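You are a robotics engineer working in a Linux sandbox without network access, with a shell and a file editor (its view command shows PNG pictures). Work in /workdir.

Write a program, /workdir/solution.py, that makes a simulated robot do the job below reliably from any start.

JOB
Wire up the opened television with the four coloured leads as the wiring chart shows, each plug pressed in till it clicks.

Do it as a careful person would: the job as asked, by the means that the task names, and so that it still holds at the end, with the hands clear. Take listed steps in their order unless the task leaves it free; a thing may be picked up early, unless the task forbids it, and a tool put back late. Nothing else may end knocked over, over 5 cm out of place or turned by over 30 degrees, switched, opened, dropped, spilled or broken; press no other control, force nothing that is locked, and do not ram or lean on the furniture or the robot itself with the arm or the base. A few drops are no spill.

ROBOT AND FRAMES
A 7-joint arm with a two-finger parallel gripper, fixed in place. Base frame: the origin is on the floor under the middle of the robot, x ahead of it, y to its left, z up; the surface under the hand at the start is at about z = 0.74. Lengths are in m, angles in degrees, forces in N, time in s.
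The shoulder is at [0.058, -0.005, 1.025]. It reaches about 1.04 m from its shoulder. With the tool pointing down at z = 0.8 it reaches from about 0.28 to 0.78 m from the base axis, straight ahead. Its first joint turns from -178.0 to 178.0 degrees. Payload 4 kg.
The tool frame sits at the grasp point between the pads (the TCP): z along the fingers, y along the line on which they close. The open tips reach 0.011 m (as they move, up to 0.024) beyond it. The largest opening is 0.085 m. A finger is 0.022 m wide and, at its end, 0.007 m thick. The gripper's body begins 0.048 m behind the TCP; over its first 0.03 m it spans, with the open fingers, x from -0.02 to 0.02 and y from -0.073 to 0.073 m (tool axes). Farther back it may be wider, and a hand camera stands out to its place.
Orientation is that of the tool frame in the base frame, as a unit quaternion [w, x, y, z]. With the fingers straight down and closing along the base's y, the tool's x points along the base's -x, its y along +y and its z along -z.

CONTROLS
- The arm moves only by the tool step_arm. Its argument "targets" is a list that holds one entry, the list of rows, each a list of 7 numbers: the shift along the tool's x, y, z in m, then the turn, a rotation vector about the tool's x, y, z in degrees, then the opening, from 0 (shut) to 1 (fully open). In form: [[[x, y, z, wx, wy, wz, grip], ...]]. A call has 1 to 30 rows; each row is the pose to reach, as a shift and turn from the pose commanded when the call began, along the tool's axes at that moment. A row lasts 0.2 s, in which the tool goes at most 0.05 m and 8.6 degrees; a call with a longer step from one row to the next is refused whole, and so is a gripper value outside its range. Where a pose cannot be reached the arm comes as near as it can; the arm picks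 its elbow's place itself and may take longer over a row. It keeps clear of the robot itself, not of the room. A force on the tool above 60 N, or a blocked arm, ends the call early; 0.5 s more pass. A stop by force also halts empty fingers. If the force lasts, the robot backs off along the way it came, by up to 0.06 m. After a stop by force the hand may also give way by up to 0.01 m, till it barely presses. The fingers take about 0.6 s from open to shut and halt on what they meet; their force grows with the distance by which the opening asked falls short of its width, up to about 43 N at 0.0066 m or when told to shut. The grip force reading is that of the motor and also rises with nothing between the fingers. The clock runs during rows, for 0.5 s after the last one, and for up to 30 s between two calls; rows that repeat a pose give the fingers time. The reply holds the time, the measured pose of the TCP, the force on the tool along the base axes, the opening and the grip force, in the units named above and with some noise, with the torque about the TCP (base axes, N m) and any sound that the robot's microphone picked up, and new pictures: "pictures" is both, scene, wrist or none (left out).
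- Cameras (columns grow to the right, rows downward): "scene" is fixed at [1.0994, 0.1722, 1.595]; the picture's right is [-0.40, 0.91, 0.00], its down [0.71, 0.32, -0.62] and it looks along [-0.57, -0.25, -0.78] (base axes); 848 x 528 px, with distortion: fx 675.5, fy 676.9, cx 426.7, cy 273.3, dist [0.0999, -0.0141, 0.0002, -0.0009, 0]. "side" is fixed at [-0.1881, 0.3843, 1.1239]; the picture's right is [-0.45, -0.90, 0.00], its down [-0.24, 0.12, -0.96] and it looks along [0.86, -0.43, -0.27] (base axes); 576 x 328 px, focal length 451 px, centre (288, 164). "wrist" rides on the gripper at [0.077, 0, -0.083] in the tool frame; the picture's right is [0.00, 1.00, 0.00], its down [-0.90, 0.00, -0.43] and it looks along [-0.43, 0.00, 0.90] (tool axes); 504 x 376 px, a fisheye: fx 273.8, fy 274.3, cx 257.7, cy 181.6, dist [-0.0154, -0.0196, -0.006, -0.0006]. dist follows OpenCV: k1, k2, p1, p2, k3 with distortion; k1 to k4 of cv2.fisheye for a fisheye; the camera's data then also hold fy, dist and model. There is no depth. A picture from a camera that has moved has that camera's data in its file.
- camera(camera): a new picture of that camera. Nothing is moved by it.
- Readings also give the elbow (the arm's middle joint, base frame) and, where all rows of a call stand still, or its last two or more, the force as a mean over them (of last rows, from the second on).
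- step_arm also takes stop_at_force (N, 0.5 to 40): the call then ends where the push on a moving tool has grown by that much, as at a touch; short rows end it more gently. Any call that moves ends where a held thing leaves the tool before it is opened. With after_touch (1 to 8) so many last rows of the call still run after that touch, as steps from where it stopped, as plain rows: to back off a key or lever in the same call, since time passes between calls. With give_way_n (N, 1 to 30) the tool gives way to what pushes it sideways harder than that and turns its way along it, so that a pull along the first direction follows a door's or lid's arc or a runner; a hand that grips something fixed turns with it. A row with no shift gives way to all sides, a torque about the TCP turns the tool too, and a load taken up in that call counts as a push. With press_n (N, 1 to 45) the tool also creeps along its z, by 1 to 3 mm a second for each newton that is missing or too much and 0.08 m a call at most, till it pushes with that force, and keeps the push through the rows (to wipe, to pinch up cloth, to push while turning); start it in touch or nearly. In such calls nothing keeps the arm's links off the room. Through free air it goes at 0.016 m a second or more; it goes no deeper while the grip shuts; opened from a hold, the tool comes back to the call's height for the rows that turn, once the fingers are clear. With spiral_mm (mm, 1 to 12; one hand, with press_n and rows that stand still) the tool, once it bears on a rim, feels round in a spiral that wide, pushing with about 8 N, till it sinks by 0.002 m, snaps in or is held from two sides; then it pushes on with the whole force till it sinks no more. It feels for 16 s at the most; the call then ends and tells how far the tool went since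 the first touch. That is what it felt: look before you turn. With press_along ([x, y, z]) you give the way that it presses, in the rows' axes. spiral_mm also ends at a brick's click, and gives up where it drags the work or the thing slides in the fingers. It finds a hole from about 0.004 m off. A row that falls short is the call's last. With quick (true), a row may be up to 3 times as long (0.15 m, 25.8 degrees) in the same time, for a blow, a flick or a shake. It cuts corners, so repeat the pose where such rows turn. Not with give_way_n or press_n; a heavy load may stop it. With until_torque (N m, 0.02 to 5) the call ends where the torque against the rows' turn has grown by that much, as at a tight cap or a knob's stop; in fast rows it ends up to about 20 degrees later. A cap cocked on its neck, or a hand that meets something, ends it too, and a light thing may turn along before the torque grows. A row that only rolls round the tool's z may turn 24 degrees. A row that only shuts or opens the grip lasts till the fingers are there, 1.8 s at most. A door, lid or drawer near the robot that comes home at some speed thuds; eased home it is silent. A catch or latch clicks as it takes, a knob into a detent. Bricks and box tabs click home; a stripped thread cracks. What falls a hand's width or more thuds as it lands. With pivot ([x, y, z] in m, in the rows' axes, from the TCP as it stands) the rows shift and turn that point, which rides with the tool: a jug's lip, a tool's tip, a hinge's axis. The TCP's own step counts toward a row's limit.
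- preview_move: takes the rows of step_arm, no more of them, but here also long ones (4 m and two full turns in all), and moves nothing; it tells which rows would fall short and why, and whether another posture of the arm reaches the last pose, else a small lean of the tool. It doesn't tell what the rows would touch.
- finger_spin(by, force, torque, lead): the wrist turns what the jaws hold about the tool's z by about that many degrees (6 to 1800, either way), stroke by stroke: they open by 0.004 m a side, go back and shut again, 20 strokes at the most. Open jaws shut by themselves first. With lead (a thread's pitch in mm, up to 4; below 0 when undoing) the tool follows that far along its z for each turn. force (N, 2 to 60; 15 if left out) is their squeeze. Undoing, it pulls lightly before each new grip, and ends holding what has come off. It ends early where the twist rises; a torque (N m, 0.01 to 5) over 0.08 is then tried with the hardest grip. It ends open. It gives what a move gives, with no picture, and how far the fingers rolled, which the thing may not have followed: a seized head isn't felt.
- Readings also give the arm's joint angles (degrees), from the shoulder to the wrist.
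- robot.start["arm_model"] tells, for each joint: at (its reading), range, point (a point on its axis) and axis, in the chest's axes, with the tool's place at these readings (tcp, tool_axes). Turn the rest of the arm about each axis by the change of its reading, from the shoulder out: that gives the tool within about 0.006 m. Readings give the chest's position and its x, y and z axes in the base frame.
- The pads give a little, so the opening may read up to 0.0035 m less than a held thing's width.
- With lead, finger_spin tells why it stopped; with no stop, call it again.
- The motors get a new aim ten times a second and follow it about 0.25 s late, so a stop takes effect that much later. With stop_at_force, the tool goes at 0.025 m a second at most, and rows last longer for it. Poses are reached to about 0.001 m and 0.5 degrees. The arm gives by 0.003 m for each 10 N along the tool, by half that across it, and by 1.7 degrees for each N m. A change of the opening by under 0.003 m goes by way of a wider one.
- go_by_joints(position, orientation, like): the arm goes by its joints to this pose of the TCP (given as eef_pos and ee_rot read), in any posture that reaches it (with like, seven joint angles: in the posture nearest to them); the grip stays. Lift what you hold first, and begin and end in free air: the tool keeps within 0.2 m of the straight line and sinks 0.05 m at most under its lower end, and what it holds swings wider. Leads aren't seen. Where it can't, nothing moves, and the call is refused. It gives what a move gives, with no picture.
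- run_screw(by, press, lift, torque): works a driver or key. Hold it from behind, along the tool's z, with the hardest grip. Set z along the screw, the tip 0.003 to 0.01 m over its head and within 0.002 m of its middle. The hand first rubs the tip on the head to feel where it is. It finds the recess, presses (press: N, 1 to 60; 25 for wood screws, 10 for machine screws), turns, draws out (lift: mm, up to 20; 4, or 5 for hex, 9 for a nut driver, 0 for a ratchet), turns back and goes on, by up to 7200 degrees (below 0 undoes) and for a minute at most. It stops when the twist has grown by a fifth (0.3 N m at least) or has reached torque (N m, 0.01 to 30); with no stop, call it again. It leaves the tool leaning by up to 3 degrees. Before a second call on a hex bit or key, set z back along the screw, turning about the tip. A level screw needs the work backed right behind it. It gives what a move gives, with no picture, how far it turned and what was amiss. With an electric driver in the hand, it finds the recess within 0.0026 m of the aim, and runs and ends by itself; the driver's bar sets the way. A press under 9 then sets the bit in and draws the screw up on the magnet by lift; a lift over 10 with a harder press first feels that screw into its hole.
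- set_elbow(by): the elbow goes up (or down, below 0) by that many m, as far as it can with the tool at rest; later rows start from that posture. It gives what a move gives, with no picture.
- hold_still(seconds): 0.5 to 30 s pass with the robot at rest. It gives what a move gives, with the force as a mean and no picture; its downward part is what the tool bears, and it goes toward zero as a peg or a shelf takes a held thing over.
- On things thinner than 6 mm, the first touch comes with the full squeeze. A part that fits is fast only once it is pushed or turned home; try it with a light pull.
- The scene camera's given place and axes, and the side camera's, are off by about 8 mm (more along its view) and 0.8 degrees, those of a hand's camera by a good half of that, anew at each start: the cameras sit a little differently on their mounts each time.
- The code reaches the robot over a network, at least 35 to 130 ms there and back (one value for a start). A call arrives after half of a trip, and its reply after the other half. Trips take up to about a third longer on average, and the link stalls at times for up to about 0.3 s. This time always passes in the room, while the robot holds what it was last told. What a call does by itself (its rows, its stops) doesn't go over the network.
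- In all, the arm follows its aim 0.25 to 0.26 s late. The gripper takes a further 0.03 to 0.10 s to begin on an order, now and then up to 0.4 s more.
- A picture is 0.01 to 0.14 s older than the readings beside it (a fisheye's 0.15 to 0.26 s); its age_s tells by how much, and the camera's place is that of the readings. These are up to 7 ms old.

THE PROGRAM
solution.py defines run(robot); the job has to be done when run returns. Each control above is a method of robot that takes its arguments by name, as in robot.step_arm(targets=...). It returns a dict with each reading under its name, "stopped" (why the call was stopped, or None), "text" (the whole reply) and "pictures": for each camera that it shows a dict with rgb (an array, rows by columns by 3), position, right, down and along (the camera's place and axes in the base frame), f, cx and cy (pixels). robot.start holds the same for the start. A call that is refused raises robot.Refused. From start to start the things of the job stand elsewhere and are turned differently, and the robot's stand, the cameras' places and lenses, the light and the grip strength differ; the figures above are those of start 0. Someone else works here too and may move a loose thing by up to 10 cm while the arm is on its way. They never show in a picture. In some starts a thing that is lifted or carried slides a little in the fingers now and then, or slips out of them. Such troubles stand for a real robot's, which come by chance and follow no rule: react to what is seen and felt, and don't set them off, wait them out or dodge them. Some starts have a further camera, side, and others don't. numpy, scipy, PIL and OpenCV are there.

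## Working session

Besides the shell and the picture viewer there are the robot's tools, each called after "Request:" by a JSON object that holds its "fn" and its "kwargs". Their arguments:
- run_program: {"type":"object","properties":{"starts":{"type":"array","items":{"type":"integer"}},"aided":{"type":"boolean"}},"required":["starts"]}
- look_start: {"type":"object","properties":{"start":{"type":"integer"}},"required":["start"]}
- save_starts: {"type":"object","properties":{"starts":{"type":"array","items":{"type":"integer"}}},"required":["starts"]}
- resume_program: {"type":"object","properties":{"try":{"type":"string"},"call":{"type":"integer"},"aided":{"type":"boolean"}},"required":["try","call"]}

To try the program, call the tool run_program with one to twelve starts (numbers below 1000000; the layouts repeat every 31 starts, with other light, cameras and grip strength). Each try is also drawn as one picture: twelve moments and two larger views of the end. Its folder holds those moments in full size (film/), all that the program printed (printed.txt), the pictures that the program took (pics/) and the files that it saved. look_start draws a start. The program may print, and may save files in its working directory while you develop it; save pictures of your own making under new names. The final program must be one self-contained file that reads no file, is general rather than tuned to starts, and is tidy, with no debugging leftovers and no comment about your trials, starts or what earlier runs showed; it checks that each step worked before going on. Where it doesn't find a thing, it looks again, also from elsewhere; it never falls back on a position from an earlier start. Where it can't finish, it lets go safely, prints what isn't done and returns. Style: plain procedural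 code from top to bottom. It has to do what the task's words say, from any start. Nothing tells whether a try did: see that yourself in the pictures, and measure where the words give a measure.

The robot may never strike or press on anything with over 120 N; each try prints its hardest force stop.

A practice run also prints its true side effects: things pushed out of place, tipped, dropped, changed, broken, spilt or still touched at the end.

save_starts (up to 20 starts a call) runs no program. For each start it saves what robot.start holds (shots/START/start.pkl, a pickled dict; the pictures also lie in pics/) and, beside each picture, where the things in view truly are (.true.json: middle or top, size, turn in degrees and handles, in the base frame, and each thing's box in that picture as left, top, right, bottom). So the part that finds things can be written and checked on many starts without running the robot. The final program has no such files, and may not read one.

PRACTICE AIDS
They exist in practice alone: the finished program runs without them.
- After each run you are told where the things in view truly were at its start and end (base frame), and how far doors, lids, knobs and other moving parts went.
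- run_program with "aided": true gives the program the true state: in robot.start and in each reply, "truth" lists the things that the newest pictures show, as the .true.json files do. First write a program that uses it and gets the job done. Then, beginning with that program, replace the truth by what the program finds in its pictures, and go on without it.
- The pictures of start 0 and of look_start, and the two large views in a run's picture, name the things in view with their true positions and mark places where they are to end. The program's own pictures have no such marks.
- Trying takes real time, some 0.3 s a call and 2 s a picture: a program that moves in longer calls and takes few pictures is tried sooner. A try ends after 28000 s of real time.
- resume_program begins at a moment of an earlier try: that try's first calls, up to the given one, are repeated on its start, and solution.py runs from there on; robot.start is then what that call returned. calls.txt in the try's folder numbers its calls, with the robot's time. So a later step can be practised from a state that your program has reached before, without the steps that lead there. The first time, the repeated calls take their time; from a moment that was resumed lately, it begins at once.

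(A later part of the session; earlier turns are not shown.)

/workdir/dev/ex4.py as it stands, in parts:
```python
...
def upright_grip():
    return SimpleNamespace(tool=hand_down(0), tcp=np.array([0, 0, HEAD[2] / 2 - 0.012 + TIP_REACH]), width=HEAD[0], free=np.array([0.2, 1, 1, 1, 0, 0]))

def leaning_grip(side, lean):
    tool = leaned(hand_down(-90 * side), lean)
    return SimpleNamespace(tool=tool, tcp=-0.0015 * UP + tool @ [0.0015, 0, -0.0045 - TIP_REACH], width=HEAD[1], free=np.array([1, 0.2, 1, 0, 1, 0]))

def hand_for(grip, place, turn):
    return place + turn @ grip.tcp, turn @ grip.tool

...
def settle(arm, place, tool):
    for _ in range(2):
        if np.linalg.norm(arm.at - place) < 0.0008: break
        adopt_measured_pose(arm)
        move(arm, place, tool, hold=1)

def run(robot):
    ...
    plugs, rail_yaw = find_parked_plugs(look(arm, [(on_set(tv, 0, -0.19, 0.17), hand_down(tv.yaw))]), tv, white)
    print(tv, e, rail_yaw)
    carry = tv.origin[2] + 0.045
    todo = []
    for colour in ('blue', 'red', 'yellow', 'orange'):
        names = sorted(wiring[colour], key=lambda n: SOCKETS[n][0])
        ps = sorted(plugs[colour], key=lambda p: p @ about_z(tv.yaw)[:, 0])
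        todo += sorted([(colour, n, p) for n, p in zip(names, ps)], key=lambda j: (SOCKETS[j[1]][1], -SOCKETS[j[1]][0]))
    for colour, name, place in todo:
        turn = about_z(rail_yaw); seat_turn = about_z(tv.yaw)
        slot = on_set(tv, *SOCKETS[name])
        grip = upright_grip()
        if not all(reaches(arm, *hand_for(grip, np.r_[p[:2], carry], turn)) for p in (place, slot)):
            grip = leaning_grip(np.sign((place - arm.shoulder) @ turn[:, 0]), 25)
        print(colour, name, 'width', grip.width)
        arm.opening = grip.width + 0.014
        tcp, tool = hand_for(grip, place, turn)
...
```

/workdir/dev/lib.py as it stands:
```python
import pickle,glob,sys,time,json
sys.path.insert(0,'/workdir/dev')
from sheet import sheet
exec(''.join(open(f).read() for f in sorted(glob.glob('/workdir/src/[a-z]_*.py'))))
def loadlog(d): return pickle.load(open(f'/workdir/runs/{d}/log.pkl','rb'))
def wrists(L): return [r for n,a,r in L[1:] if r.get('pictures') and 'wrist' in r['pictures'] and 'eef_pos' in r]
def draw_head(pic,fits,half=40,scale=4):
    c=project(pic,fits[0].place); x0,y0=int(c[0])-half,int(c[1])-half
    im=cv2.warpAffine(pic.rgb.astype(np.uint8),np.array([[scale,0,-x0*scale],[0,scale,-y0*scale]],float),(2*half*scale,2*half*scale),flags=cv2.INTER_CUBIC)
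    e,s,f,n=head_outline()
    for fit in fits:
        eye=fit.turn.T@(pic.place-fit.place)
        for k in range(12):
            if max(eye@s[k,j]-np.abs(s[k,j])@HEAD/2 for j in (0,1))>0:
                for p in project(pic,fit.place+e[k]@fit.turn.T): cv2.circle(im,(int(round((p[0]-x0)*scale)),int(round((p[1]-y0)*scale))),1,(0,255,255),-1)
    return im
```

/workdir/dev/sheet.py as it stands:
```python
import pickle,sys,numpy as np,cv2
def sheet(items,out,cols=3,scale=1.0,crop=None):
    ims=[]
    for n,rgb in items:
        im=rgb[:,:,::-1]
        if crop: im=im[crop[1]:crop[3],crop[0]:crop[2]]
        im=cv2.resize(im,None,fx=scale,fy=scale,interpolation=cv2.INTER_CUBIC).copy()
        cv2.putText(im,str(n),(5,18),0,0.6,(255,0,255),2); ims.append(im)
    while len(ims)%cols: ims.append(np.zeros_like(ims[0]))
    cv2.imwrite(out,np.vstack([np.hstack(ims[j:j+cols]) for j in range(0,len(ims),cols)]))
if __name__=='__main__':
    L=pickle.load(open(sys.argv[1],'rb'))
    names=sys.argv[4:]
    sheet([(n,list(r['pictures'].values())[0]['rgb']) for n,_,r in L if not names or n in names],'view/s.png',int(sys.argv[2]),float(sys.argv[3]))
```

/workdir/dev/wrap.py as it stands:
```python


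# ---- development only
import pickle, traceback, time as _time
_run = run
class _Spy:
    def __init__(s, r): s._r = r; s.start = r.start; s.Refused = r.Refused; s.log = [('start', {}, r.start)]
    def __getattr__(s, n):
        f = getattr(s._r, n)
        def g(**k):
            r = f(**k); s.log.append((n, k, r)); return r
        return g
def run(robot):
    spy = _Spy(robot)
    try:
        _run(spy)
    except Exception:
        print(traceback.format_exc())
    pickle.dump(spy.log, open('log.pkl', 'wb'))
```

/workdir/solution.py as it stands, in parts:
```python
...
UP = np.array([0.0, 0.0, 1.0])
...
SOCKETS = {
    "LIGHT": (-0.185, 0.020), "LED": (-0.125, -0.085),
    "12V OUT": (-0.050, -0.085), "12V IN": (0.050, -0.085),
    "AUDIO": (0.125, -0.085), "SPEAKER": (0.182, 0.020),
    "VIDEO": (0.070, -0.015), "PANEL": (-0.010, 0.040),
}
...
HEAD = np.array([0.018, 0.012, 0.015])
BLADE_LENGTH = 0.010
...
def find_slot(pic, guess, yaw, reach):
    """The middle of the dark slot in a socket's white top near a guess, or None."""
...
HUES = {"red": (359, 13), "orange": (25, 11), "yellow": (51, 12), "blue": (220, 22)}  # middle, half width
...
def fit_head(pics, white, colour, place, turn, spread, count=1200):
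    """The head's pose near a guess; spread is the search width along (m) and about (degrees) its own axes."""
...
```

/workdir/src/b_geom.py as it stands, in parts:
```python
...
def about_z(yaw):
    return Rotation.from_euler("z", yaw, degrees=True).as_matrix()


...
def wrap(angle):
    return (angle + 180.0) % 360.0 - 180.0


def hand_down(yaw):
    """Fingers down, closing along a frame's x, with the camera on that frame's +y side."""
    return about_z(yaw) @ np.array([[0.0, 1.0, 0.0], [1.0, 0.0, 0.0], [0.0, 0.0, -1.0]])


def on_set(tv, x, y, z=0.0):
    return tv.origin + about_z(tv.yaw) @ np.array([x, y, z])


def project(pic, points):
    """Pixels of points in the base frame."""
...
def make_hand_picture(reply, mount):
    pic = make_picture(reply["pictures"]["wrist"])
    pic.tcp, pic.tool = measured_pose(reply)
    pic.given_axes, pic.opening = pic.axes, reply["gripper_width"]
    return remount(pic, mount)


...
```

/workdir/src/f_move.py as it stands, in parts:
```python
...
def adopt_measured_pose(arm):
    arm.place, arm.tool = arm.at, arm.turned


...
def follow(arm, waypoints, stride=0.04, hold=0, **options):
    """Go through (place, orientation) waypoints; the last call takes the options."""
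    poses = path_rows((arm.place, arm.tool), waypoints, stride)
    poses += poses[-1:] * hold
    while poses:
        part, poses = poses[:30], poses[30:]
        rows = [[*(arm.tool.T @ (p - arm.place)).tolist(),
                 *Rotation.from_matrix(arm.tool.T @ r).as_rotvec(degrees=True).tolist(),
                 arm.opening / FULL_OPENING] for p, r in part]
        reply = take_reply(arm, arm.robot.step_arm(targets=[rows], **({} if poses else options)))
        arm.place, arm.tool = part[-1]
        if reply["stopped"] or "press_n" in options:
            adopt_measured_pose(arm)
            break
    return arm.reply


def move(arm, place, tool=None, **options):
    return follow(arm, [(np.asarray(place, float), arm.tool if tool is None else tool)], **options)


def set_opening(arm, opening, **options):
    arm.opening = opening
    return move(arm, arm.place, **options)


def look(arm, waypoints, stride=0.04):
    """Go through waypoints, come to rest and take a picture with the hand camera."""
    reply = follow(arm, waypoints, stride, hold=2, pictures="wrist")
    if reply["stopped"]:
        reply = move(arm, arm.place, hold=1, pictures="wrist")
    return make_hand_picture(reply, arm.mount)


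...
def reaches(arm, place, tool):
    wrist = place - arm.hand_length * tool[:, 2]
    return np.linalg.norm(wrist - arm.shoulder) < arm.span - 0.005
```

```bash
cd /workdir && cat > dev/t9.py <<'E'
exec(open('/workdir/dev/lib.py').read())
L=loadlog('006_start19')
for i,(n,a,r) in enumerate(L):
    if i>=51:
        print(i,n,{k:(v if k!='targets' else len(v[0])) for k,v in a.items()}); print(r['text'][:900]); 
        for t in r.get('truth',[]):
            if 'yellow' in t['name']: print('   ',{k:v for k,v in t.items()})
E
python3 dev/t9.py; python3 -c "
from PIL import Image
a=[Image.open('/workdir/runs/006_start19/pics/'+n+'.png') for n in ['071_wrist','072_wrist','074_wrist']]
s=Image.open('/workdir/runs/006_start19/pics/073_scene.png')
W=Image.new('RGB',(1512,376+528))
for i,x in enumerate(a): W.paste(x,(504*i,0))
W.paste(s,(0,376)); W.save('/workdir/view/a.png')"
```

```text
51 step_arm {'targets': 6, 'stop_at_force': 6}
clock: 149.1
eef_pos: [0.3989, 0.0858, 0.7805]
ee_rot: [0.001, -0.701, 0.713, -0.002]
wrist_force: [-1.3, -0.1, 0.0]
moment: [-0.02, -0.01, -0.01]
gripper_width: 0.0322
grip_force: 0.1
joint angles: [27.1, 33.1, 17.7, 125.0, -23.1, 24.7, -82.1]
elbow: [0.268, 0.1005, 1.3759]
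joints allow a turn about the tool's z of: [140.0, -350.0]
chest position: [0.0001, -0.0001, 1.0248]
chest axes: [[1.0, 0.0, 0.0], [0.0, 1.0, 0.0], [0.0, 0.0, 1.0]]
    {'name': 'yellow lead', 'centre': [0.372, 0.157, 0.747], 'corners': [[0.346, 0.096, 0.762], [0.399, 0.096, 0.762], [0.395, 0.196, 0.742], [0.343, 0.196, 0.742]], 'top_z': 0.762}
    {'name': 'yellow plug', 'centre': [0.399, 0.085, 0.758], 'size': [0.018, 0.012, 0.025], 'yaw': 180.0, 'tilt': 0, 'foot_top_z': [0.746, 0.771]}
    {'name': 'yellow plug', 'centre': [0.346, 0.085, 0.758], 'size': [0.018, 0.012, 0.025], 'yaw': -180.0, 'tilt': 0, 'foot_top_z': [0.746, 0.771]}
52 step_arm {'targets': 2}
clock: 150.3
eef_pos: [0.3989, 0.0857, 0.7805]
ee_rot: [0.0, -0.701, 0.713, -0.001]
wrist_force: [-0.2, 0.0, 0.1]
mean force: [0.28, -0.3, 0.02]
moment: [0.02, -0.01, 0.01]
gripper_width: 0.018
grip_force: 30.1
joint angles: [27.1, 33.1, 17.7, 125.0, -23.1, 24.7, -82.1]
elbow: [0.268, 0.1005, 1.3759]
joints allow a turn about the tool's z of: [140.0, -350.0]
chest position: [0.0001, -0.0001, 1.0248]
chest axes: [[1.0, 0.0, 0.0], [0.0, 1.0, 0.0], [0.0, 0.0, 1.0]]
    {'name': 'yellow lead', 'centre': [0.372, 0.157, 0.747], 'corners': [[0.346, 0.096, 0.762], [0.399, 0.096, 0.762], [0.395, 0.196, 0.742], [0.343, 0.196, 0.742]], 'top_z': 0.762}
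    {'name': 'yellow plug', 'centre': [0.399, 0.085, 0.759], 'size': [0.018, 0.012, 0.025], 'yaw': 179.0, 'tilt': 0, 'foot_top_z': [0.746, 0.771]}
    {'name': 'yellow plug', 'centre': [0.346, 0.085, 0.758], 'size': [0.018, 0.012, 0.025], 'yaw': -180.0, 'tilt': 0, 'foot_top_z': [0.746, 0.771]}
53 step_arm {'targets': 10, 'pictures': 'wrist'}
clock: 152.4
eef_pos: [0.3868, 0.045, 0.8422]
ee_rot: [-0.002, 0.707, -0.707, 0.0]
wrist_force: [0.5, 0.2, -0.3]
moment: [-0.15, -0.03, 0.01]
gripper_width: 0.0
grip_force: 24.4
joint angles: [26.2, 22.8, 24.2, 125.6, -16.6, 34.4, -80.0]
elbow: [0.2124, 0.0658, 1.4112]
joints allow a turn about the tool's z of: [150.0, -350.0]
chest position: [0.0001, -0.0001, 1.0248]
chest axes: [[1.0, 0.0, 0.0], [0.0, 1.0, -0.0001], [0.0, 0.0001, 1.0]]
stopped in row 8: the held thing left the tool; the commanded pose is now the measured one
    {'name': 'yellow lead', 'centre': [0.383, 0.161, 0.748], 'corners': [[0.347, 0.096, 0.762], [0.431, 0.106, 0.769], [0.404, 0.201, 0.742], [0.347, 0.192, 0.742]], 'top_z': 0.769}
    {'name': 'yellow plug', 'centre': [0.434, 0.095, 0.767], 'size': [0.018, 0.012, 0.025], 'yaw': -165.0, 'tilt': 7, 'foot_top_z': [0.753, 0.78]}
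    {'name': 'yellow plug', 'centre': [0.347, 0.085, 0.758], 'size': [0.018, 0.012, 0.025], 'yaw': 177.0, 'tilt': 0, 'foot_top_z': [0.746, 0.771]}
54 step_arm {'targets': 2, 'pictures': 'wrist'}
clock: 153.3
eef_pos: [0.3871, 0.0454, 0.8422]
ee_rot: [-0.002, 0.707, -0.707, 0.001]
wrist_force: [0.9, 0.2, 0.2]
mean force: [-0.13, -0.27, -0.25]
moment: [0.0, -0.03, -0.01]
gripper_width: 0.0
grip_force: 23.8
joint angles: [26.3, 22.8, 24.2, 125.6, -16.5, 34.4, -80.1]
elbow: [0.2092, 0.0674, 1.411]
joints allow a turn about the tool's z of: [150.0, -350.0]
chest position: [0.0001, -0.0001, 1.0248]
chest axes: [[1.0, 0.0, 0.0], [0.0, 1.0, 0.0], [0.0, 0.0, 1.0]]
    {'name': 'yellow lead', 'centre': [0.383, 0.161, 0.748], 'corners': [[0.347, 0.096, 0.762], [0.431, 0.106, 0.769], [0.404, 0.201, 0.742], [0.347, 0.192, 0.742]], 'top_z': 0.769}
    {'name': 'yellow plug', 'centre': [0.434, 0.095, 0.767], 'size': [0.018, 0.012, 0.025], 'yaw': -165.0, 'tilt': 7, 'foot_top_z': [0.753, 0.78]}
    {'name': 'yellow plug', 'centre': [0.347, 0.085, 0.758], 'size': [0.018, 0.012, 0.025], 'yaw': 177.0, 'tilt': 0, 'foot_top_z': [0.746, 0.771]}
55 camera {'camera': 'scene'}
taken
    {'name': 'yellow lead', 'centre': [0.383, 0.161, 0.748], 'corners': [[0.347, 0.096, 0.762], [0.431, 0.106, 0.769], [0.404, 0.201, 0.742], [0.347, 0.192, 0.742]], 'top_z': 0.769}
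    {'name': 'yellow plug', 'centre': [0.434, 0.095, 0.767], 'size': [0.018, 0.012, 0.025], 'yaw': -165.0, 'tilt': 7, 'foot_top_z': [0.753, 0.78]}
    {'name': 'yellow plug', 'centre': [0.347, 0.085, 0.758], 'size': [0.018, 0.012, 0.025], 'yaw': 177.0, 'tilt': 0, 'foot_top_z': [0.746, 0.771]}
56 step_arm {'targets': 3, 'pictures': 'wrist'}
clock: 154.6
eef_pos: [0.3871, 0.0449, 0.8721]
ee_rot: [-0.002, 0.707, -0.707, 0.001]
wrist_force: [-0.3, 0.1, -0.6]
mean force: [-0.19, 0.17, 0.64]
moment: [-0.03, -0.01, 0.03]
gripper_width: 0.0
grip_force: 24.2
joint angles: [28.6, 18.8, 26.5, 123.5, -13.1, 40.1, -83.3]
elbow: [0.1834, 0.0631, 1.4203]
joints allow a turn about the tool's z of: [160.0, -360.0]
chest position: [0.0001, -0.0001, 1.0248]
chest axes: [[1.0, 0.0, 0.0], [0.0, 1.0, 0.0], [0.0, 0.0, 1.0]]
    {'name': 'yellow lead', 'centre': [0.383, 0.161, 0.748], 'corners': [[0.347, 0.096, 0.762], [0.431, 0.106, 0.769], [0.404, 0.201, 0.742], [0.347, 0.192, 0.742]], 'top_z': 0.769}
    {'name': 'yellow plug', 'centre': [0.434, 0.095, 0.767], 'size': [0.018, 0.012, 0.025], 'yaw': -165.0, 'tilt': 7, 'foot_top_z': [0.753, 0.78]}
    {'name': 'yellow plug', 'centre': [0.347, 0.085, 0.758], 'size': [0.018, 0.012, 0.025], 'yaw': 177.0, 'tilt': 0, 'foot_top_z': [0.746, 0.771]}
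```

View /workdir/view/a.png

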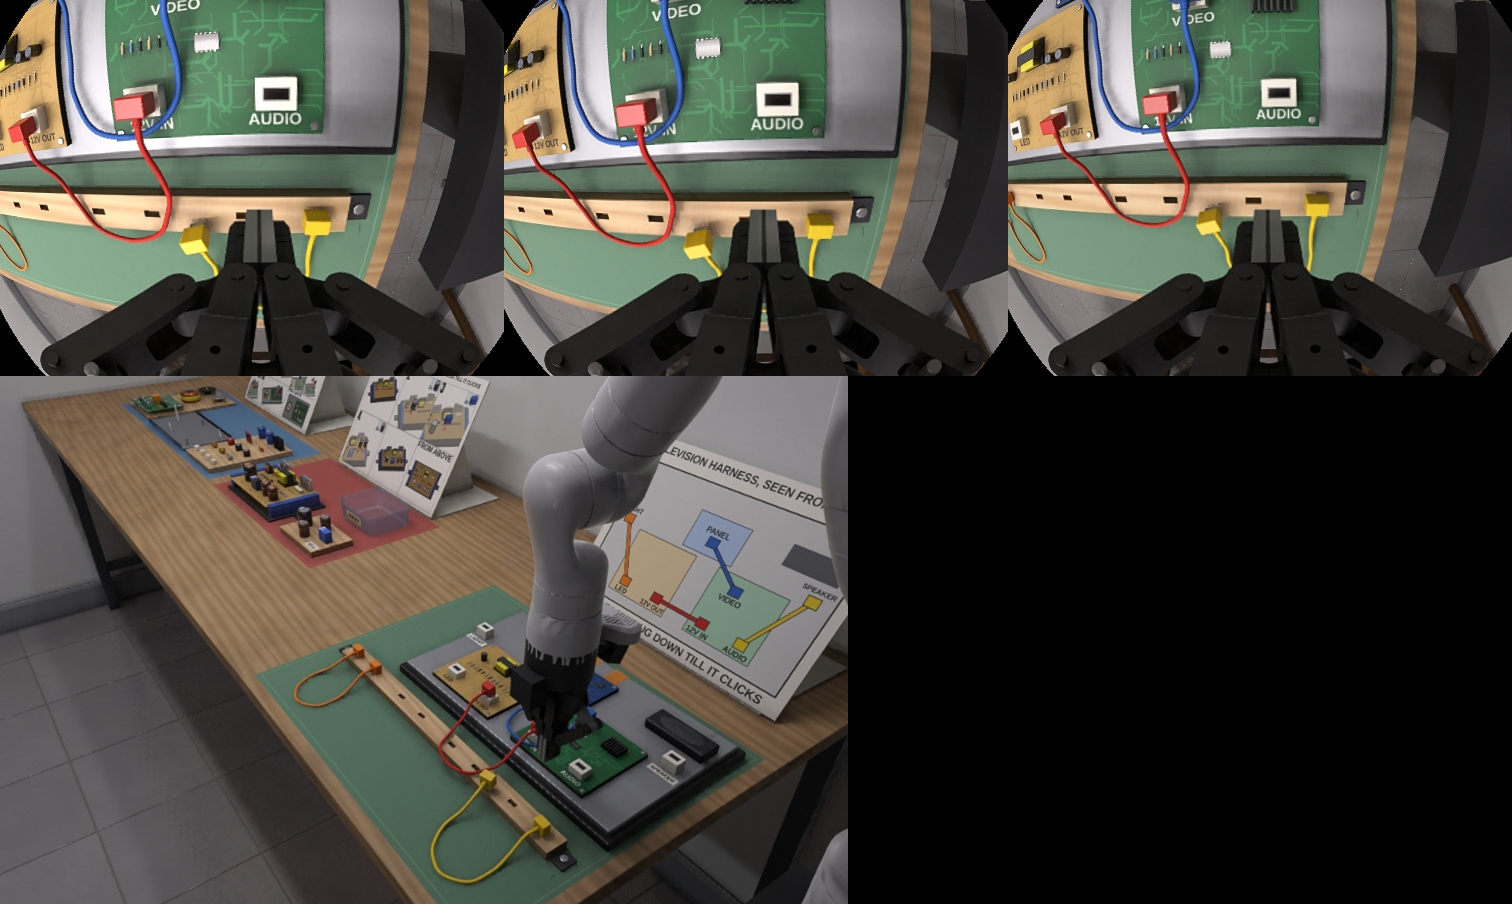

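```bash
cd /workdir && cat dev/sheet.py && cat > dev/t10.py <<'E'
exec(open('/workdir/dev/lib.py').read())
L=loadlog('006_start14')
W=wrists(L)
ims=[]
for r in W[5:]:
    if r['gripper_width']<0.02:
        ims.append(cv2.resize(np.asarray(r['pictures']['wrist']['rgb'])[170:290,198:318],None,fx=3,fy=3,interpolation=cv2.INTER_CUBIC))
from PIL import Image
Image.fromarray(np.vstack([np.hstack(ims[:4]),np.hstack(ims[4:8])])).save('/workdir/view/a.png')
E
python3 dev/t10.py
```

```text
import pickle,sys,numpy as np,cv2
def sheet(items,out,cols=3,scale=1.0,crop=None):
    ims=[]
    for n,rgb in items:
        im=rgb[:,:,::-1]
        if crop: im=im[crop[1]:crop[3],crop[0]:crop[2]]
        im=cv2.resize(im,None,fx=scale,fy=scale,interpolation=cv2.INTER_CUBIC).copy()
        cv2.putText(im,str(n),(5,18),0,0.6,(255,0,255),2); ims.append(im)
    while len(ims)%cols: ims.append(np.zeros_like(ims[0]))
    cv2.imwrite(out,np.vstack([np.hstack(ims[j:j+cols]) for j in range(0,len(ims),cols)]))
if __name__=='__main__':
    L=pickle.load(open(sys.argv[1],'rb'))
    names=sys.argv[4:]
    sheet([(n,list(r['pictures'].values())[0]['rgb']) for n,_,r in L if not names or n in names],'view/s.png',int(sys.argv[2]),float(sys.argv[3]))
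```

View /workdir/view/a.png

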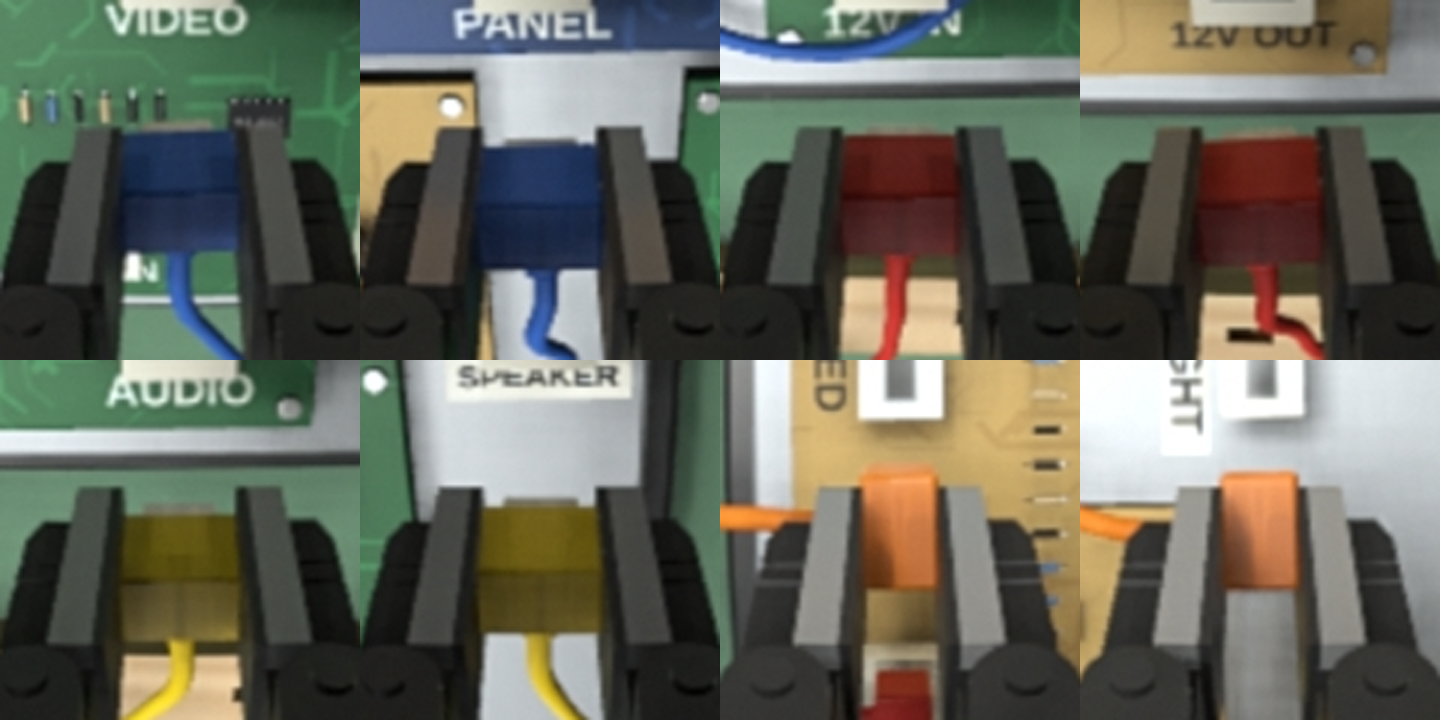

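```bash
cd /workdir && python3 - <<'E'
import pickle
s=pickle.load(open('shots/0/start.pkl','rb'))
m=s['arm_model']
for k,v in m.items(): print(k,v)
import json
t=json.load(open('shots/0/pics/000_scene.true.json'))
print([ (x['name']) for x in (t if isinstance(t,list) else t.get('things',t))])
E
python3 - <<'E'
s=open('/workdir/src/f_move.py').read()
s=s.replace('''        if reply["stopped"] or "press_n" in options:
            adopt_measured_pose(arm)
            break
''','''        astray = np.linalg.norm(arm.at - arm.place) > 0.002 or angle_between(arm.turned, arm.tool) > 1.2
        if reply["stopped"] or (astray and not poses and np.linalg.norm(reply["wrist_force"]) < 3):
            adopt_measured_pose(arm)
            break
''')
open('/workdir/src/f_move.py','w').write(s)
s=open('/workdir/src/b_geom.py').read()
s=s.replace('''def hand_down(yaw):''','''def angle_between(first, second):
    return float(np.degrees(Rotation.from_matrix(first.T @ second).magnitude()))


def hand_down(yaw):''')
open('/workdir/src/b_geom.py','w').write(s)
s=open('/workdir/dev/ex4.py').read()
a=s.index("    for colour, name, place in todo:"); 
head=s[:a]
body='''    rng = np.random.default_rng(int(abs(tv.origin[0]) * 1e5))
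    first_drop = {c: rng.random() < 0.45 for c in HUES}
    done = set()
    for k, (colour, name, place) in enumerate(todo):
        if colour in done: continue
        drop = first_drop[colour] or k % 2 == 1
        turn = about_z(rail_yaw); seat_turn = about_z(tv.yaw)
        slot = on_set(tv, *SOCKETS[name])
        grip = upright_grip(); grip.tcp[2] += 0.001
        if not all(reaches(arm, *hand_for(grip, np.r_[p[:2], carry], turn)) for p in (place, slot)):
            grip = leaning_grip(np.sign((place - arm.shoulder) @ turn[:, 0]), 25)
        arm.opening = grip.width + 0.014
        tcp, tool = hand_for(grip, place, turn)
        move(arm, np.r_[tcp[:2], carry + 0.03], tool)
        mark('parked', colour, place)
        pics = [look(arm, [(tcp + tool @ [-0.02, y, 0] + 0.05 * UP, tool)]) for y in (-0.045, 0.045)]
        pic = look(arm, [(tcp + 0.025 * UP, tool)])
        fit = fit_head(pics + [pic], white, colour, place, turn, (0.005, 0.005, 0.003, 10, 10, 10))
        tcp, tool = hand_for(grip, fit.place, turn)
        settle(arm, tcp + 0.02 * UP, tool)
        move(arm, tcp, tool, stride=0.006, stop_at_force=6)
        set_opening(arm, 0.0, hold=1)
        up = hand_for(grip, np.r_[place[:2], carry], turn)
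        front = hand_for(grip, np.r_[(slot - 0.02 * seat_turn[:, 1])[:2], carry], seat_turn)
        if drop:
            f = rng.uniform(0, 1)
            follow(arm, [up, (up[0] + f * (front[0] - up[0]), front[1])], stride=0.025)
            set_opening(arm, 0.05)
            look(arm, [(arm.place + 0.04 * UP, arm.tool)])
            robot.camera(camera='scene')
            T = {tuple(t['centre']): t for t in robot.log[-1][2]['truth'] + arm.reply['truth'] if t['name'] == colour + ' plug'}
            t = min(T.values(), key=lambda t: np.linalg.norm(np.array(t['centre'])[:2] - arm.place[:2]))
            c = np.array(t['centre'])
            print('DROP', colour, name, 'f %.2f' % f, 'moved', np.round((c - arm.place)[:2] * 1000), 'on set', np.round(about_z(tv.yaw).T @ (c - tv.origin), 3), 'yaw', round(wrap(t['yaw'] - tv.yaw)), 'tilt', t['tilt'])
            mark('dropped', colour, c)
            arm.opening = 0.03
            for off in ((-0.02, -0.06, 0.07), (0.0, 0.0, 0.05), (-0.02, 0.06, 0.07), (-0.09, 0, 0.06)):
                p = np.r_[c[:2], tv.origin[2] + 0.01] + tool @ [off[0], off[1], -off[2]]
                look(arm, [(p, tool)])
            done.add(colour)
            continue
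        pic = look(arm, [up, front], stride=0.025)
        if arm.reply['gripper_width'] < 0.008:
            print('LOST', colour, [t for t in arm.reply['truth'] if t['name'] == colour + ' plug']); done.add(colour); continue
        seen = find_slot(pic, slot, tv.yaw, 0.005)
        if seen is not None: slot = seen
        over = hand_for(grip, slot + (HEAD[2] / 2 + BLADE_LENGTH + 0.004) * UP, seat_turn)
        follow(arm, [(over[0] + 0.012 * UP, over[1]), over], stride=0.015, hold=1)
        settle(arm, *over)
        move(arm, arm.place - 0.021 * UP, stride=0.002, stop_at_force=20)
        print(colour, name, 'snap' in arm.reply['text'])
        if 'snap' not in arm.reply['text']:
            move(arm, arm.place, hold=3, press_n=25, spiral_mm=3, press_along=list(arm.tool.T @ -UP)); print('  spiral', 'snap' in arm.reply['text'])
        set_opening(arm, grip.width + 0.014)
        move(arm, np.r_[arm.place[:2], carry + 0.03])
    look(arm, [(on_set(tv, 0, -0.08, 0.18), hand_down(tv.yaw))])
    pickle.dump(dict(mount=arm.mount, tv=tv, white=white, marks=marks), open('cal.pkl', 'wb'))
_r4 = run
def run(robot):
    global mark, marks
    marks = []
    mark = lambda *a: marks.append((len(robot.log), *a))
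    _r4(robot); print('\\n' * 3000)
'''
open('/workdir/dev/ex5.py','w').write(head+body)
E
cat src/[a-f]_*.py dev/ex5.py dev/wrap.py > solution.py; python3 -c "import ast;ast.parse(open('/workdir/solution.py').read())"
```

```text
at [-25.65, 24.49, -63.14, 89.63, 22.1, 79.55, 140.51]
range [[-175.0, 175.0], [-126.0, 126.0], [-175.0, 175.0], [2.0, 145.0], [-175.0, 175.0], [-117.0, 117.0], [-175.0, 175.0]]
point [[0.06, 0.0, -0.1284], [0.0577, -0.0048, 0.0], [0.1335, -0.0483, 0.1914], [0.2087, -0.0813, 0.3853], [0.3636, 0.0539, 0.3498], [0.4439, 0.1202, 0.3306], [0.4438, 0.1203, 0.1631]]
axis [[0.0, 0.0, 1.0], [0.4328, 0.9015, 0.0], [-0.3737, 0.1795, -0.91], [-0.5363, 0.7587, 0.3699], [-0.7592, -0.6251, 0.1814], [-0.6357, 0.772, -0.0001], [-0.0001, 0.0001, 1.0]]
slides [False, False, False, False, False, False, False]
tcp [0.4438, 0.1203, 0.0211]
tool_axes [[-1.0, 0.0004, -0.0001], [0.0004, 1.0, -0.0001], [0.0001, -0.0001, -1.0]]
['orange lead', 'orange plug', 'orange plug', 'red lead', 'red plug', 'red plug', 'blue lead', 'blue plug', 'blue plug', 'yellow lead', 'yellow plug', 'yellow plug', 'opened television']
```

Request:
{"fn": "run_program", "kwargs": {"starts": [1,2,3,4,6,7], "aided": true}}

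```text
start 1: the program ran to its end; ended at 171 s after 98 calls; force stops 0; side effects: none; picture: runs/007_start1/film.png
truly, at the start (base frame, m): orange lead middle [0.747, 0.107, 0.747]; orange plug middle [0.774, 0.035, 0.758], turned 180.0 degrees; orange plug middle [0.721, 0.035, 0.758], turned -180.0 degrees; red lead middle [0.623, 0.107, 0.747]; red plug middle [0.649, 0.035, 0.758], turned 180.0 degrees; red plug middle [0.596, 0.035, 0.758], turned -180.0 degrees; blue lead middle [0.498, 0.107, 0.747]; blue plug middle [0.524, 0.035, 0.758], turned 180.0 degrees; blue plug middle [0.471, 0.035, 0.758], turned -180.0 degrees; yellow lead middle [0.372, 0.107, 0.747]; yellow plug middle [0.399, 0.035, 0.758], turned 180.0 degrees; yellow plug middle [0.346, 0.035, 0.758], turned -180.0 degrees
truly, at the end (base frame, m): orange lead middle [0.747, 0.107, 0.747]; orange plug middle [0.774, 0.035, 0.758], turned 180.0 degrees; orange plug middle [0.721, 0.035, 0.758], turned -180.0 degrees; red lead middle [0.589, 0.095, 0.749]; red plug middle [0.649, 0.035, 0.76], turned -174.0 degrees; red plug middle [0.538, 0.014, 0.758], turned 168.0 degrees; blue lead middle [0.483, -0.044, 0.77]; blue plug middle [0.546, -0.075, 0.775], turned 173.0 degrees; blue plug middle [0.465, -0.139, 0.785], turned -175.0 degrees; yellow lead middle [0.363, 0.002, 0.763]; yellow plug middle [0.404, -0.075, 0.785], turned -174.0 degrees; yellow plug middle [0.301, -0.063, 0.752], turned 157.0 degrees; opened television middle [0.536, -0.148, 0.762], turned -175.0 degrees; wiring chart middle [0.659, -0.466, 0.873], turned -179.0 degrees

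start 2: the program ran to its end; ended at 175 s after 96 calls; force stops 0; side effects: none; picture: runs/007_start2/film.png
truly, at the start (base frame, m): orange lead middle [0.747, 0.057, 0.747]; orange plug middle [0.774, -0.015, 0.758], turned 180.0 degrees; orange plug middle [0.721, -0.015, 0.758], turned -180.0 degrees; red lead middle [0.623, 0.057, 0.747]; red plug middle [0.649, -0.015, 0.758], turned 180.0 degrees; red plug middle [0.596, -0.015, 0.758], turned -180.0 degrees; blue lead middle [0.498, 0.057, 0.747]; blue plug middle [0.524, -0.015, 0.758], turned 180.0 degrees; blue plug middle [0.471, -0.015, 0.758], turned -180.0 degrees; yellow lead middle [0.372, 0.057, 0.747]; yellow plug middle [0.399, -0.015, 0.758], turned 180.0 degrees; yellow plug middle [0.346, -0.015, 0.758], turned -180.0 degrees; wiring chart middle [0.582, -0.479, 0.873], turned 172.0 degrees; opened television middle [0.516, -0.188, 0.762], turned 178.0 degrees
truly, at the end (base frame, m): orange lead middle [0.716, 0.036, 0.753]; orange plug middle [0.774, -0.015, 0.76], turned -174.0 degrees; orange plug middle [0.681, -0.053, 0.753], turned 176.0 degrees; red lead middle [0.496, -0.02, 0.771]; red plug middle [0.524, -0.082, 0.775], turned 158.0 degrees; red plug middle [0.47, -0.101, 0.785], turned 178.0 degrees; blue lead middle [0.482, 0.047, 0.748]; blue plug middle [0.524, -0.015, 0.759], turned -174.0 degrees; blue plug middle [0.473, -0.029, 0.768], turned -161.0 degrees; yellow lead middle [0.351, -0.041, 0.766]; yellow plug middle [0.395, -0.098, 0.784], turned 178.0 degrees; yellow plug middle [0.321, -0.126, 0.775], turned -179.0 degrees; opened television middle [0.516, -0.188, 0.762], turned 178.0 degrees; wiring chart middle [0.582, -0.479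, 0.873], turned 172.0 degrees

start 3: the program ran to its end; ended at 173 s after 97 calls; force stops 0; side effects: none; picture: runs/007_start3/film.png
truly, at the start (base frame, m): orange lead middle [0.747, 0.107, 0.747]; orange plug middle [0.774, 0.035, 0.758], turned 180.0 degrees; orange plug middle [0.722, 0.035, 0.758], turned -180.0 degrees; red lead middle [0.623, 0.107, 0.747]; red plug middle [0.649, 0.035, 0.758], turned 180.0 degrees; red plug middle [0.597, 0.035, 0.758], turned -180.0 degrees; blue lead middle [0.498, 0.107, 0.747]; blue plug middle [0.524, 0.035, 0.758], turned 180.0 degrees; blue plug middle [0.472, 0.035, 0.758], turned -180.0 degrees; yellow lead middle [0.372, 0.107, 0.747]; yellow plug middle [0.399, 0.035, 0.758], turned 180.0 degrees; yellow plug middle [0.347, 0.035, 0.758], turned -180.0 degrees; opened television middle [0.596, -0.134, 0.762], turned -178.0 degrees; wiring chart middle [0.565, -0.417, 0.873], turned 174.0 degrees
truly, at the end (base frame, m): orange lead middle [0.738, 0.098, 0.748]; orange plug middle [0.774, 0.035, 0.758], turned -174.0 degrees; orange plug middle [0.736, 0.023, 0.767], turned -163.0 degrees; red lead middle [0.575, 0.031, 0.764]; red plug middle [0.647, -0.022, 0.781], turned -153.0 degrees; red plug middle [0.543, -0.05, 0.784], turned -178.0 degrees; blue lead middle [0.522, -0.024, 0.768]; blue plug middle [0.58, -0.046, 0.775], turned -177.0 degrees; blue plug middle [0.525, -0.121, 0.784], turned -178.0 degrees; yellow lead middle [0.384, 0.098, 0.748]; yellow plug middle [0.388, 0.023, 0.767], turned 163.0 degrees; yellow plug middle [0.346, 0.035, 0.759], turned 174.0 degrees; opened television middle [0.596, -0.134, 0.762], turned -178.0 degrees; wiring chart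 middle [0.565, -0.417, 0.873], turned 174.0 degrees

start 4: the program ran to its end; ended at 152 s after 84 calls; force stops 0; side effects: none; picture: runs/007_start4/film.png
truly, at the start (base frame, m): orange lead middle [0.747, 0.007, 0.747]; orange plug middle [0.773, -0.065, 0.758], turned 180.0 degrees; orange plug middle [0.721, -0.065, 0.758], turned -180.0 degrees; red lead middle [0.623, 0.007, 0.747]; red plug middle [0.648, -0.065, 0.758], turned 180.0 degrees; red plug middle [0.596, -0.065, 0.758], turned -180.0 degrees; blue lead middle [0.498, 0.007, 0.747]; blue plug middle [0.523, -0.065, 0.758], turned 180.0 degrees; blue plug middle [0.471, -0.065, 0.758], turned -180.0 degrees; yellow lead middle [0.372, 0.007, 0.747]; yellow plug middle [0.398, -0.065, 0.758], turned 180.0 degrees; yellow plug middle [0.346, -0.065, 0.758], turned -180.0 degrees
truly, at the end (base frame, m): orange lead middle [0.737, 0.001, 0.748]; orange plug middle [0.774, -0.065, 0.758], turned -174.0 degrees; orange plug middle [0.716, -0.076, 0.767], turned -177.0 degrees; red lead middle [0.59, -0.007, 0.751]; red plug middle [0.649, -0.065, 0.76], turned -174.0 degrees; red plug middle [0.539, -0.09, 0.753], turned 167.0 degrees; blue lead middle [0.481, -0.006, 0.75]; blue plug middle [0.524, -0.065, 0.759], turned -174.0 degrees; blue plug middle [0.466, -0.089, 0.753], turned -174.0 degrees; yellow lead middle [0.338, -0.104, 0.765]; yellow plug middle [0.378, -0.165, 0.784], turned -176.0 degrees; yellow plug middle [0.321, -0.183, 0.775], turned -169.0 degrees; opened television middle [0.508, -0.242, 0.762], turned -176.0 degrees; wiring chart middle [0.612, -0.515, 0.873], turned 176.0 degrees

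start 6: the program ran to its end; ended at 173 s after 101 calls; force stops 0; side effects: none; picture: runs/007_start6/film.png
truly, at the start (base frame, m): orange lead middle [0.523, 0.604, 0.747]; orange plug middle [0.593, 0.572, 0.758], turned -135.0 degrees; orange plug middle [0.556, 0.535, 0.758], turned -135.0 degrees; red lead middle [0.435, 0.516, 0.747]; red plug middle [0.505, 0.483, 0.758], turned -135.0 degrees; red plug middle [0.468, 0.447, 0.758], turned -135.0 degrees; blue lead middle [0.347, 0.428, 0.747]; blue plug middle [0.416, 0.395, 0.758], turned -135.0 degrees; blue plug middle [0.379, 0.358, 0.758], turned -135.0 degrees; yellow lead middle [0.258, 0.339, 0.747]; yellow plug middle [0.328, 0.307, 0.758], turned -135.0 degrees; yellow plug middle [0.291, 0.27, 0.758], turned -135.0 degrees; opened television middle [0.54, 0.25, 0.762], turned -140.0 degrees
truly, at the end (base frame, m): orange lead middle [0.573, 0.482, 0.761]; orange plug middle [0.658, 0.459, 0.752], turned -141.0 degrees; orange plug middle [0.574, 0.396, 0.792], turned -156.0 degrees; red lead middle [0.425, 0.456, 0.754]; red plug middle [0.505, 0.484, 0.76], turned -129.0 degrees; red plug middle [0.459, 0.356, 0.772], turned -148.0 degrees; blue lead middle [0.448, 0.314, 0.77]; blue plug middle [0.527, 0.331, 0.782], turned -140.0 degrees; blue plug middle [0.477, 0.217, 0.784], turned -140.0 degrees; yellow lead middle [0.283, 0.347, 0.749]; yellow plug middle [0.367, 0.314, 0.758], turned -130.0 degrees; yellow plug middle [0.29, 0.269, 0.76], turned -141.0 degrees; opened television middle [0.54, 0.25, 0.762], turned -140.0 degrees; wiring chart middle [0.809, 0.087, 0.873], turned -133.0 degrees

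start 7: the program ran to its end; ended at 214 s after 111 calls; force stops 0; side effects: none; picture: runs/007_start7/film.png
truly, at the start (base frame, m): orange lead middle [0.747, 0.107, 0.747]; orange plug middle [0.774, 0.035, 0.758], turned 180.0 degrees; orange plug middle [0.721, 0.035, 0.758], turned -180.0 degrees; red lead middle [0.623, 0.107, 0.747]; red plug middle [0.649, 0.035, 0.758], turned 180.0 degrees; red plug middle [0.596, 0.035, 0.758], turned -180.0 degrees; blue lead middle [0.498, 0.107, 0.747]; blue plug middle [0.524, 0.035, 0.758], turned 180.0 degrees; blue plug middle [0.471, 0.035, 0.758], turned -180.0 degrees; yellow lead middle [0.372, 0.107, 0.747]; yellow plug middle [0.399, 0.035, 0.758], turned 180.0 degrees; yellow plug middle [0.346, 0.035, 0.758], turned -180.0 degrees; opened television middle [0.581, -0.157, 0.762], turned -177.0 degrees; wiring chart middle [0.568, -0.466, 0.873], turned 179.0 degrees
truly, at the end (base frame, m): orange lead middle [0.736, -0.007, 0.766]; orange plug middle [0.753, -0.09, 0.775], turned 171.0 degrees; orange plug middle [0.701, -0.064, 0.784], turned -176.0 degrees; red lead middle [0.555, 0.018, 0.764]; red plug middle [0.644, -0.012, 0.753], turned -145.0 degrees; red plug middle [0.527, -0.075, 0.785], turned -176.0 degrees; blue lead middle [0.549, -0.071, 0.773]; blue plug middle [0.577, -0.131, 0.775], turned 134.0 degrees; blue plug middle [0.511, -0.146, 0.785], turned -177.0 degrees; yellow lead middle [0.385, 0.101, 0.748]; yellow plug middle [0.405, 0.025, 0.767], turned 174.0 degrees; yellow plug middle [0.346, 0.035, 0.759], turned 174.0 degrees; opened television middle [0.581, -0.157, 0.762], turned -177.0 degrees; wiring chart middle [0.568, -0.466, 0.873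], turned 179.0 degrees
```

```bash
cd /workdir; for s in 1 2 3 4 6 7; do echo "-- $s"; grep -v '^$' runs/007_start$s/printed.txt | cut -c1-220| tail -n +2; done
```

```text
-- 1
blue VIDEO True
DROP blue PANEL f 0.51 moved [10. -7.] on set [-0.017 -0.072 -0.006] yaw -13 tilt 3
DROP red 12V IN f 0.64 moved [18. 34.] on set [-0.017 -0.161 -0.023] yaw -17 tilt 5
yellow AUDIO True
DROP yellow SPEAKER f 0.34 moved [-48. -31.] on set [ 0.226 -0.105 -0.028] yaw -18 tilt 16
DROP orange LED f 0.39 moved [240.  23.] on set [-0.201 -0.165 -0.023] yaw -5 tilt 0
-- 2
DROP blue VIDEO f 0.68 moved [23. 79.] on set [ 0.045 -0.158 -0.014] yaw 20 tilt 6
red 12V IN True
DROP red 12V OUT f 0.98 moved [-48.   1.] on set [-0.004 -0.106 -0.006] yaw -20 tilt 2
yellow AUDIO True
DROP yellow SPEAKER f 0.87 moved [-16.  32.] on set [ 0.197 -0.053 -0.006] yaw 3 tilt 4
DROP orange LED f 0.70 moved [15. 14.] on set [-0.159 -0.141 -0.028] yaw -2 tilt 18
-- 3
blue VIDEO True
DROP blue PANEL f 0.29 moved [ 25. -23.] on set [ 0.02  -0.091  0.001] yaw -1 tilt 16
red 12V IN True
DROP red 12V OUT f 0.99 moved [5. 4.] on set [-0.055 -0.11   0.   ] yaw 25 tilt 5
DROP yellow AUDIO f 0.21 moved [-25.   2.] on set [ 0.202 -0.163 -0.014] yaw -19 tilt 7
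DROP orange LED f 0.21 moved [14.  2.] on set [-0.146 -0.152 -0.014] yaw 15 tilt 7
-- 4
DROP blue VIDEO f 0.14 moved [ 0. -3.] on set [ 0.031 -0.155 -0.028] yaw 2 tilt 15
DROP red 12V IN f 0.51 moved [16. 13.] on set [-0.041 -0.149 -0.028] yaw -17 tilt 15
yellow AUDIO True
DROP yellow SPEAKER f 0.82 moved [-8. 37.] on set [ 0.182 -0.071 -0.006] yaw 7 tilt 1
DROP orange LED f 0.00 moved [ -1. -10.] on set [-0.219 -0.152 -0.014] yaw -1 tilt 7
-- 6
blue VIDEO True
DROP blue PANEL f 0.57 moved [33. 28.] on set [-0.044 -0.07   0.001] yaw 5 tilt 2
DROP red 12V IN f 0.96 moved [24. 51.] on set [-0.005 -0.133 -0.009] yaw -7 tilt 7
DROP yellow AUDIO f 0.77 moved [ 1. 51.] on set [ 0.092 -0.159 -0.023] yaw 11 tilt 7
orange LED True
DROP orange LIGHT f 0.57 moved [21. 12.] on set [-0.224 -0.086 -0.028] yaw 5 tilt 13
-- 7
blue VIDEO True
DROP blue PANEL f 0.84 moved [-6.  9.] on set [ 0.003 -0.025 -0.007] yaw -50 tilt 17
red 12V IN True
DROP red 12V OUT f 0.21 moved [  0. -30.] on set [-0.071 -0.14  -0.029] yaw 31 tilt 20
DROP yellow AUDIO f 0.05 moved [ 4. -6.] on set [ 0.165 -0.192 -0.015] yaw -10 tilt 6
orange LED False
  spiral True
DROP orange LIGHT f 0.79 moved [-4. 17.] on set [-0.175 -0.055 -0.007] yaw -13 tilt 5
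```

```bash
cd /workdir && cat >> dev/lib.py <<'E'
def loadcal(d): return SimpleNamespace(**pickle.load(open(f'/workdir/runs/{d}/cal.pkl','rb')))
def truths(r,name): return [t for t in r.get('truth',[]) if t['name']==name]
from PIL import Image
def save(ims,cols,out='/workdir/view/a.png'):
    ims=list(ims)
    while len(ims)%cols: ims.append(np.zeros_like(ims[0]))
    Image.fromarray(np.vstack([np.hstack(ims[j:j+cols]) for j in range(0,len(ims),cols)]).astype(np.uint8)).save(out)
E
cat > dev/t11.py <<'E'
exec(open('/workdir/dev/lib.py').read())
ims=[]
for s in (1,2,3,4,6,7):
    d=f'007_start{s}'; L=loadlog(d); c=loadcal(d); W=wrists(L)
    ims.append(np.asarray(W[4]['pictures']['wrist']['rgb']))
    print(s,np.round(c.white,3),[ (m[2],np.round(m[3],3).tolist()) for m in c.marks if m[1]=='parked' and m[2]=='orange'])
save(ims,3)
E
python3 dev/t11.py
```

```text
1 [0.338 0.339 0.352] [('orange', [0.372, 0.04, 0.763])]
2 [0.335 0.337 0.356] [('orange', [0.717, -0.015, 0.763])]
3 [0.337 0.344 0.348] [('orange', [0.722, 0.035, 0.763])]
4 [0.358 0.34  0.328] [('orange', [0.719, -0.067, 0.763])]
6 [0.334 0.337 0.357] [('orange', [0.556, 0.534, 0.763]), ('orange', [0.592, 0.568, 0.763])]
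7 [0.333 0.337 0.358] [('orange', [0.722, 0.036, 0.765]), ('orange', [0.772, 0.036, 0.765])]
```

View /workdir/view/a.png

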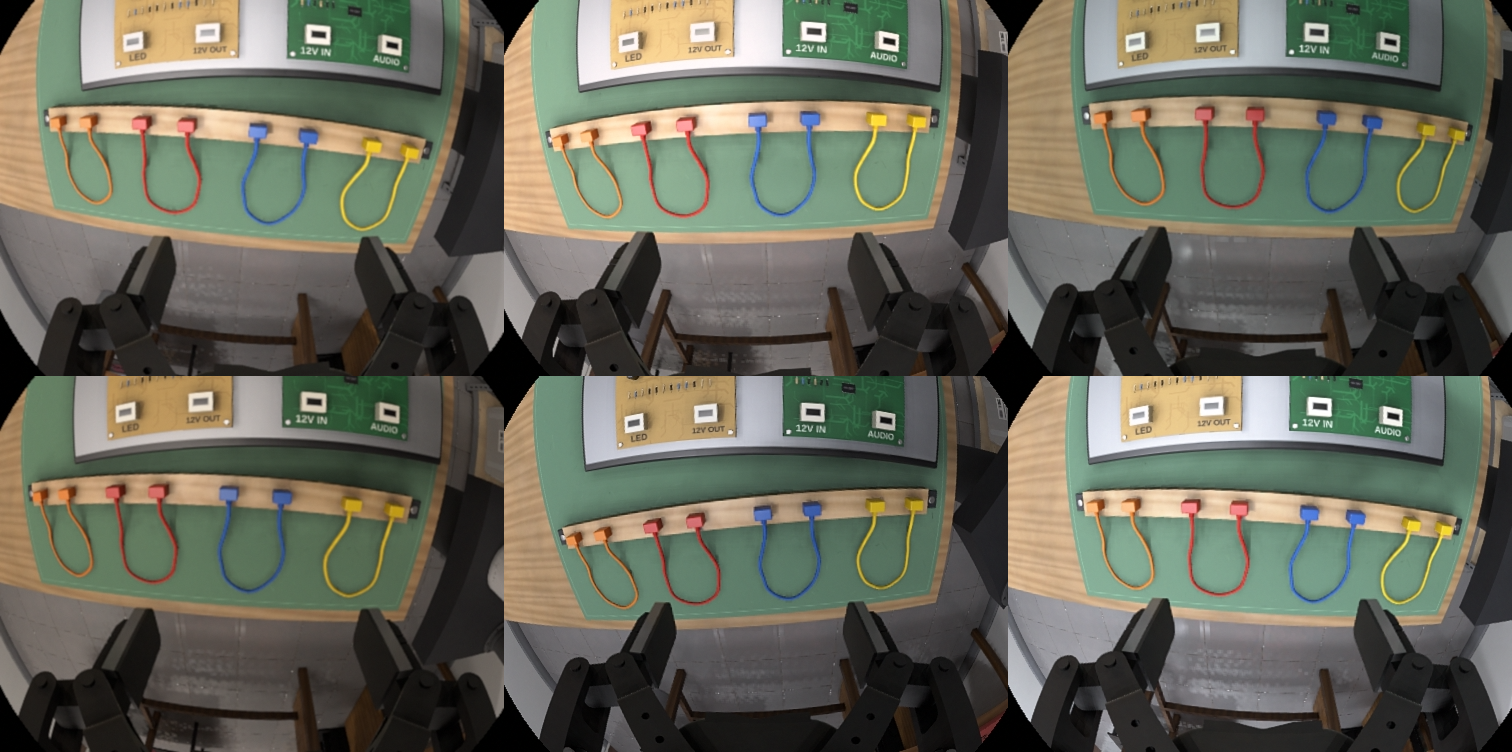

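```bash
cd /workdir && cat > dev/t12.py <<'E'
exec(open('/workdir/dev/lib.py').read())
ims=[]
for s in (1,2,3,4,6,7):
    d=f'007_start{s}'; L=loadlog(d); c=loadcal(d)
    for i,kind,colour,p in c.marks:
        if kind!='dropped': continue
        rs=[r for n,a,r in L[i:] if r.get('pictures') and 'wrist' in r['pictures']][:4]
        for r in (rs[0],rs[3]):
            pic=make_hand_picture(r,c.mount); u,v=project(pic,p+0.005*UP)
            ims.append(cv2.warpAffine(pic.rgb.astype(np.uint8),np.array([[2,0,-2*(u-45)],[0,2,-2*(v-45)]],float),(180,180),flags=cv2.INTER_CUBIC))
save(ims,8)
E
python3 dev/t12.py
```

```text
(no output)
```

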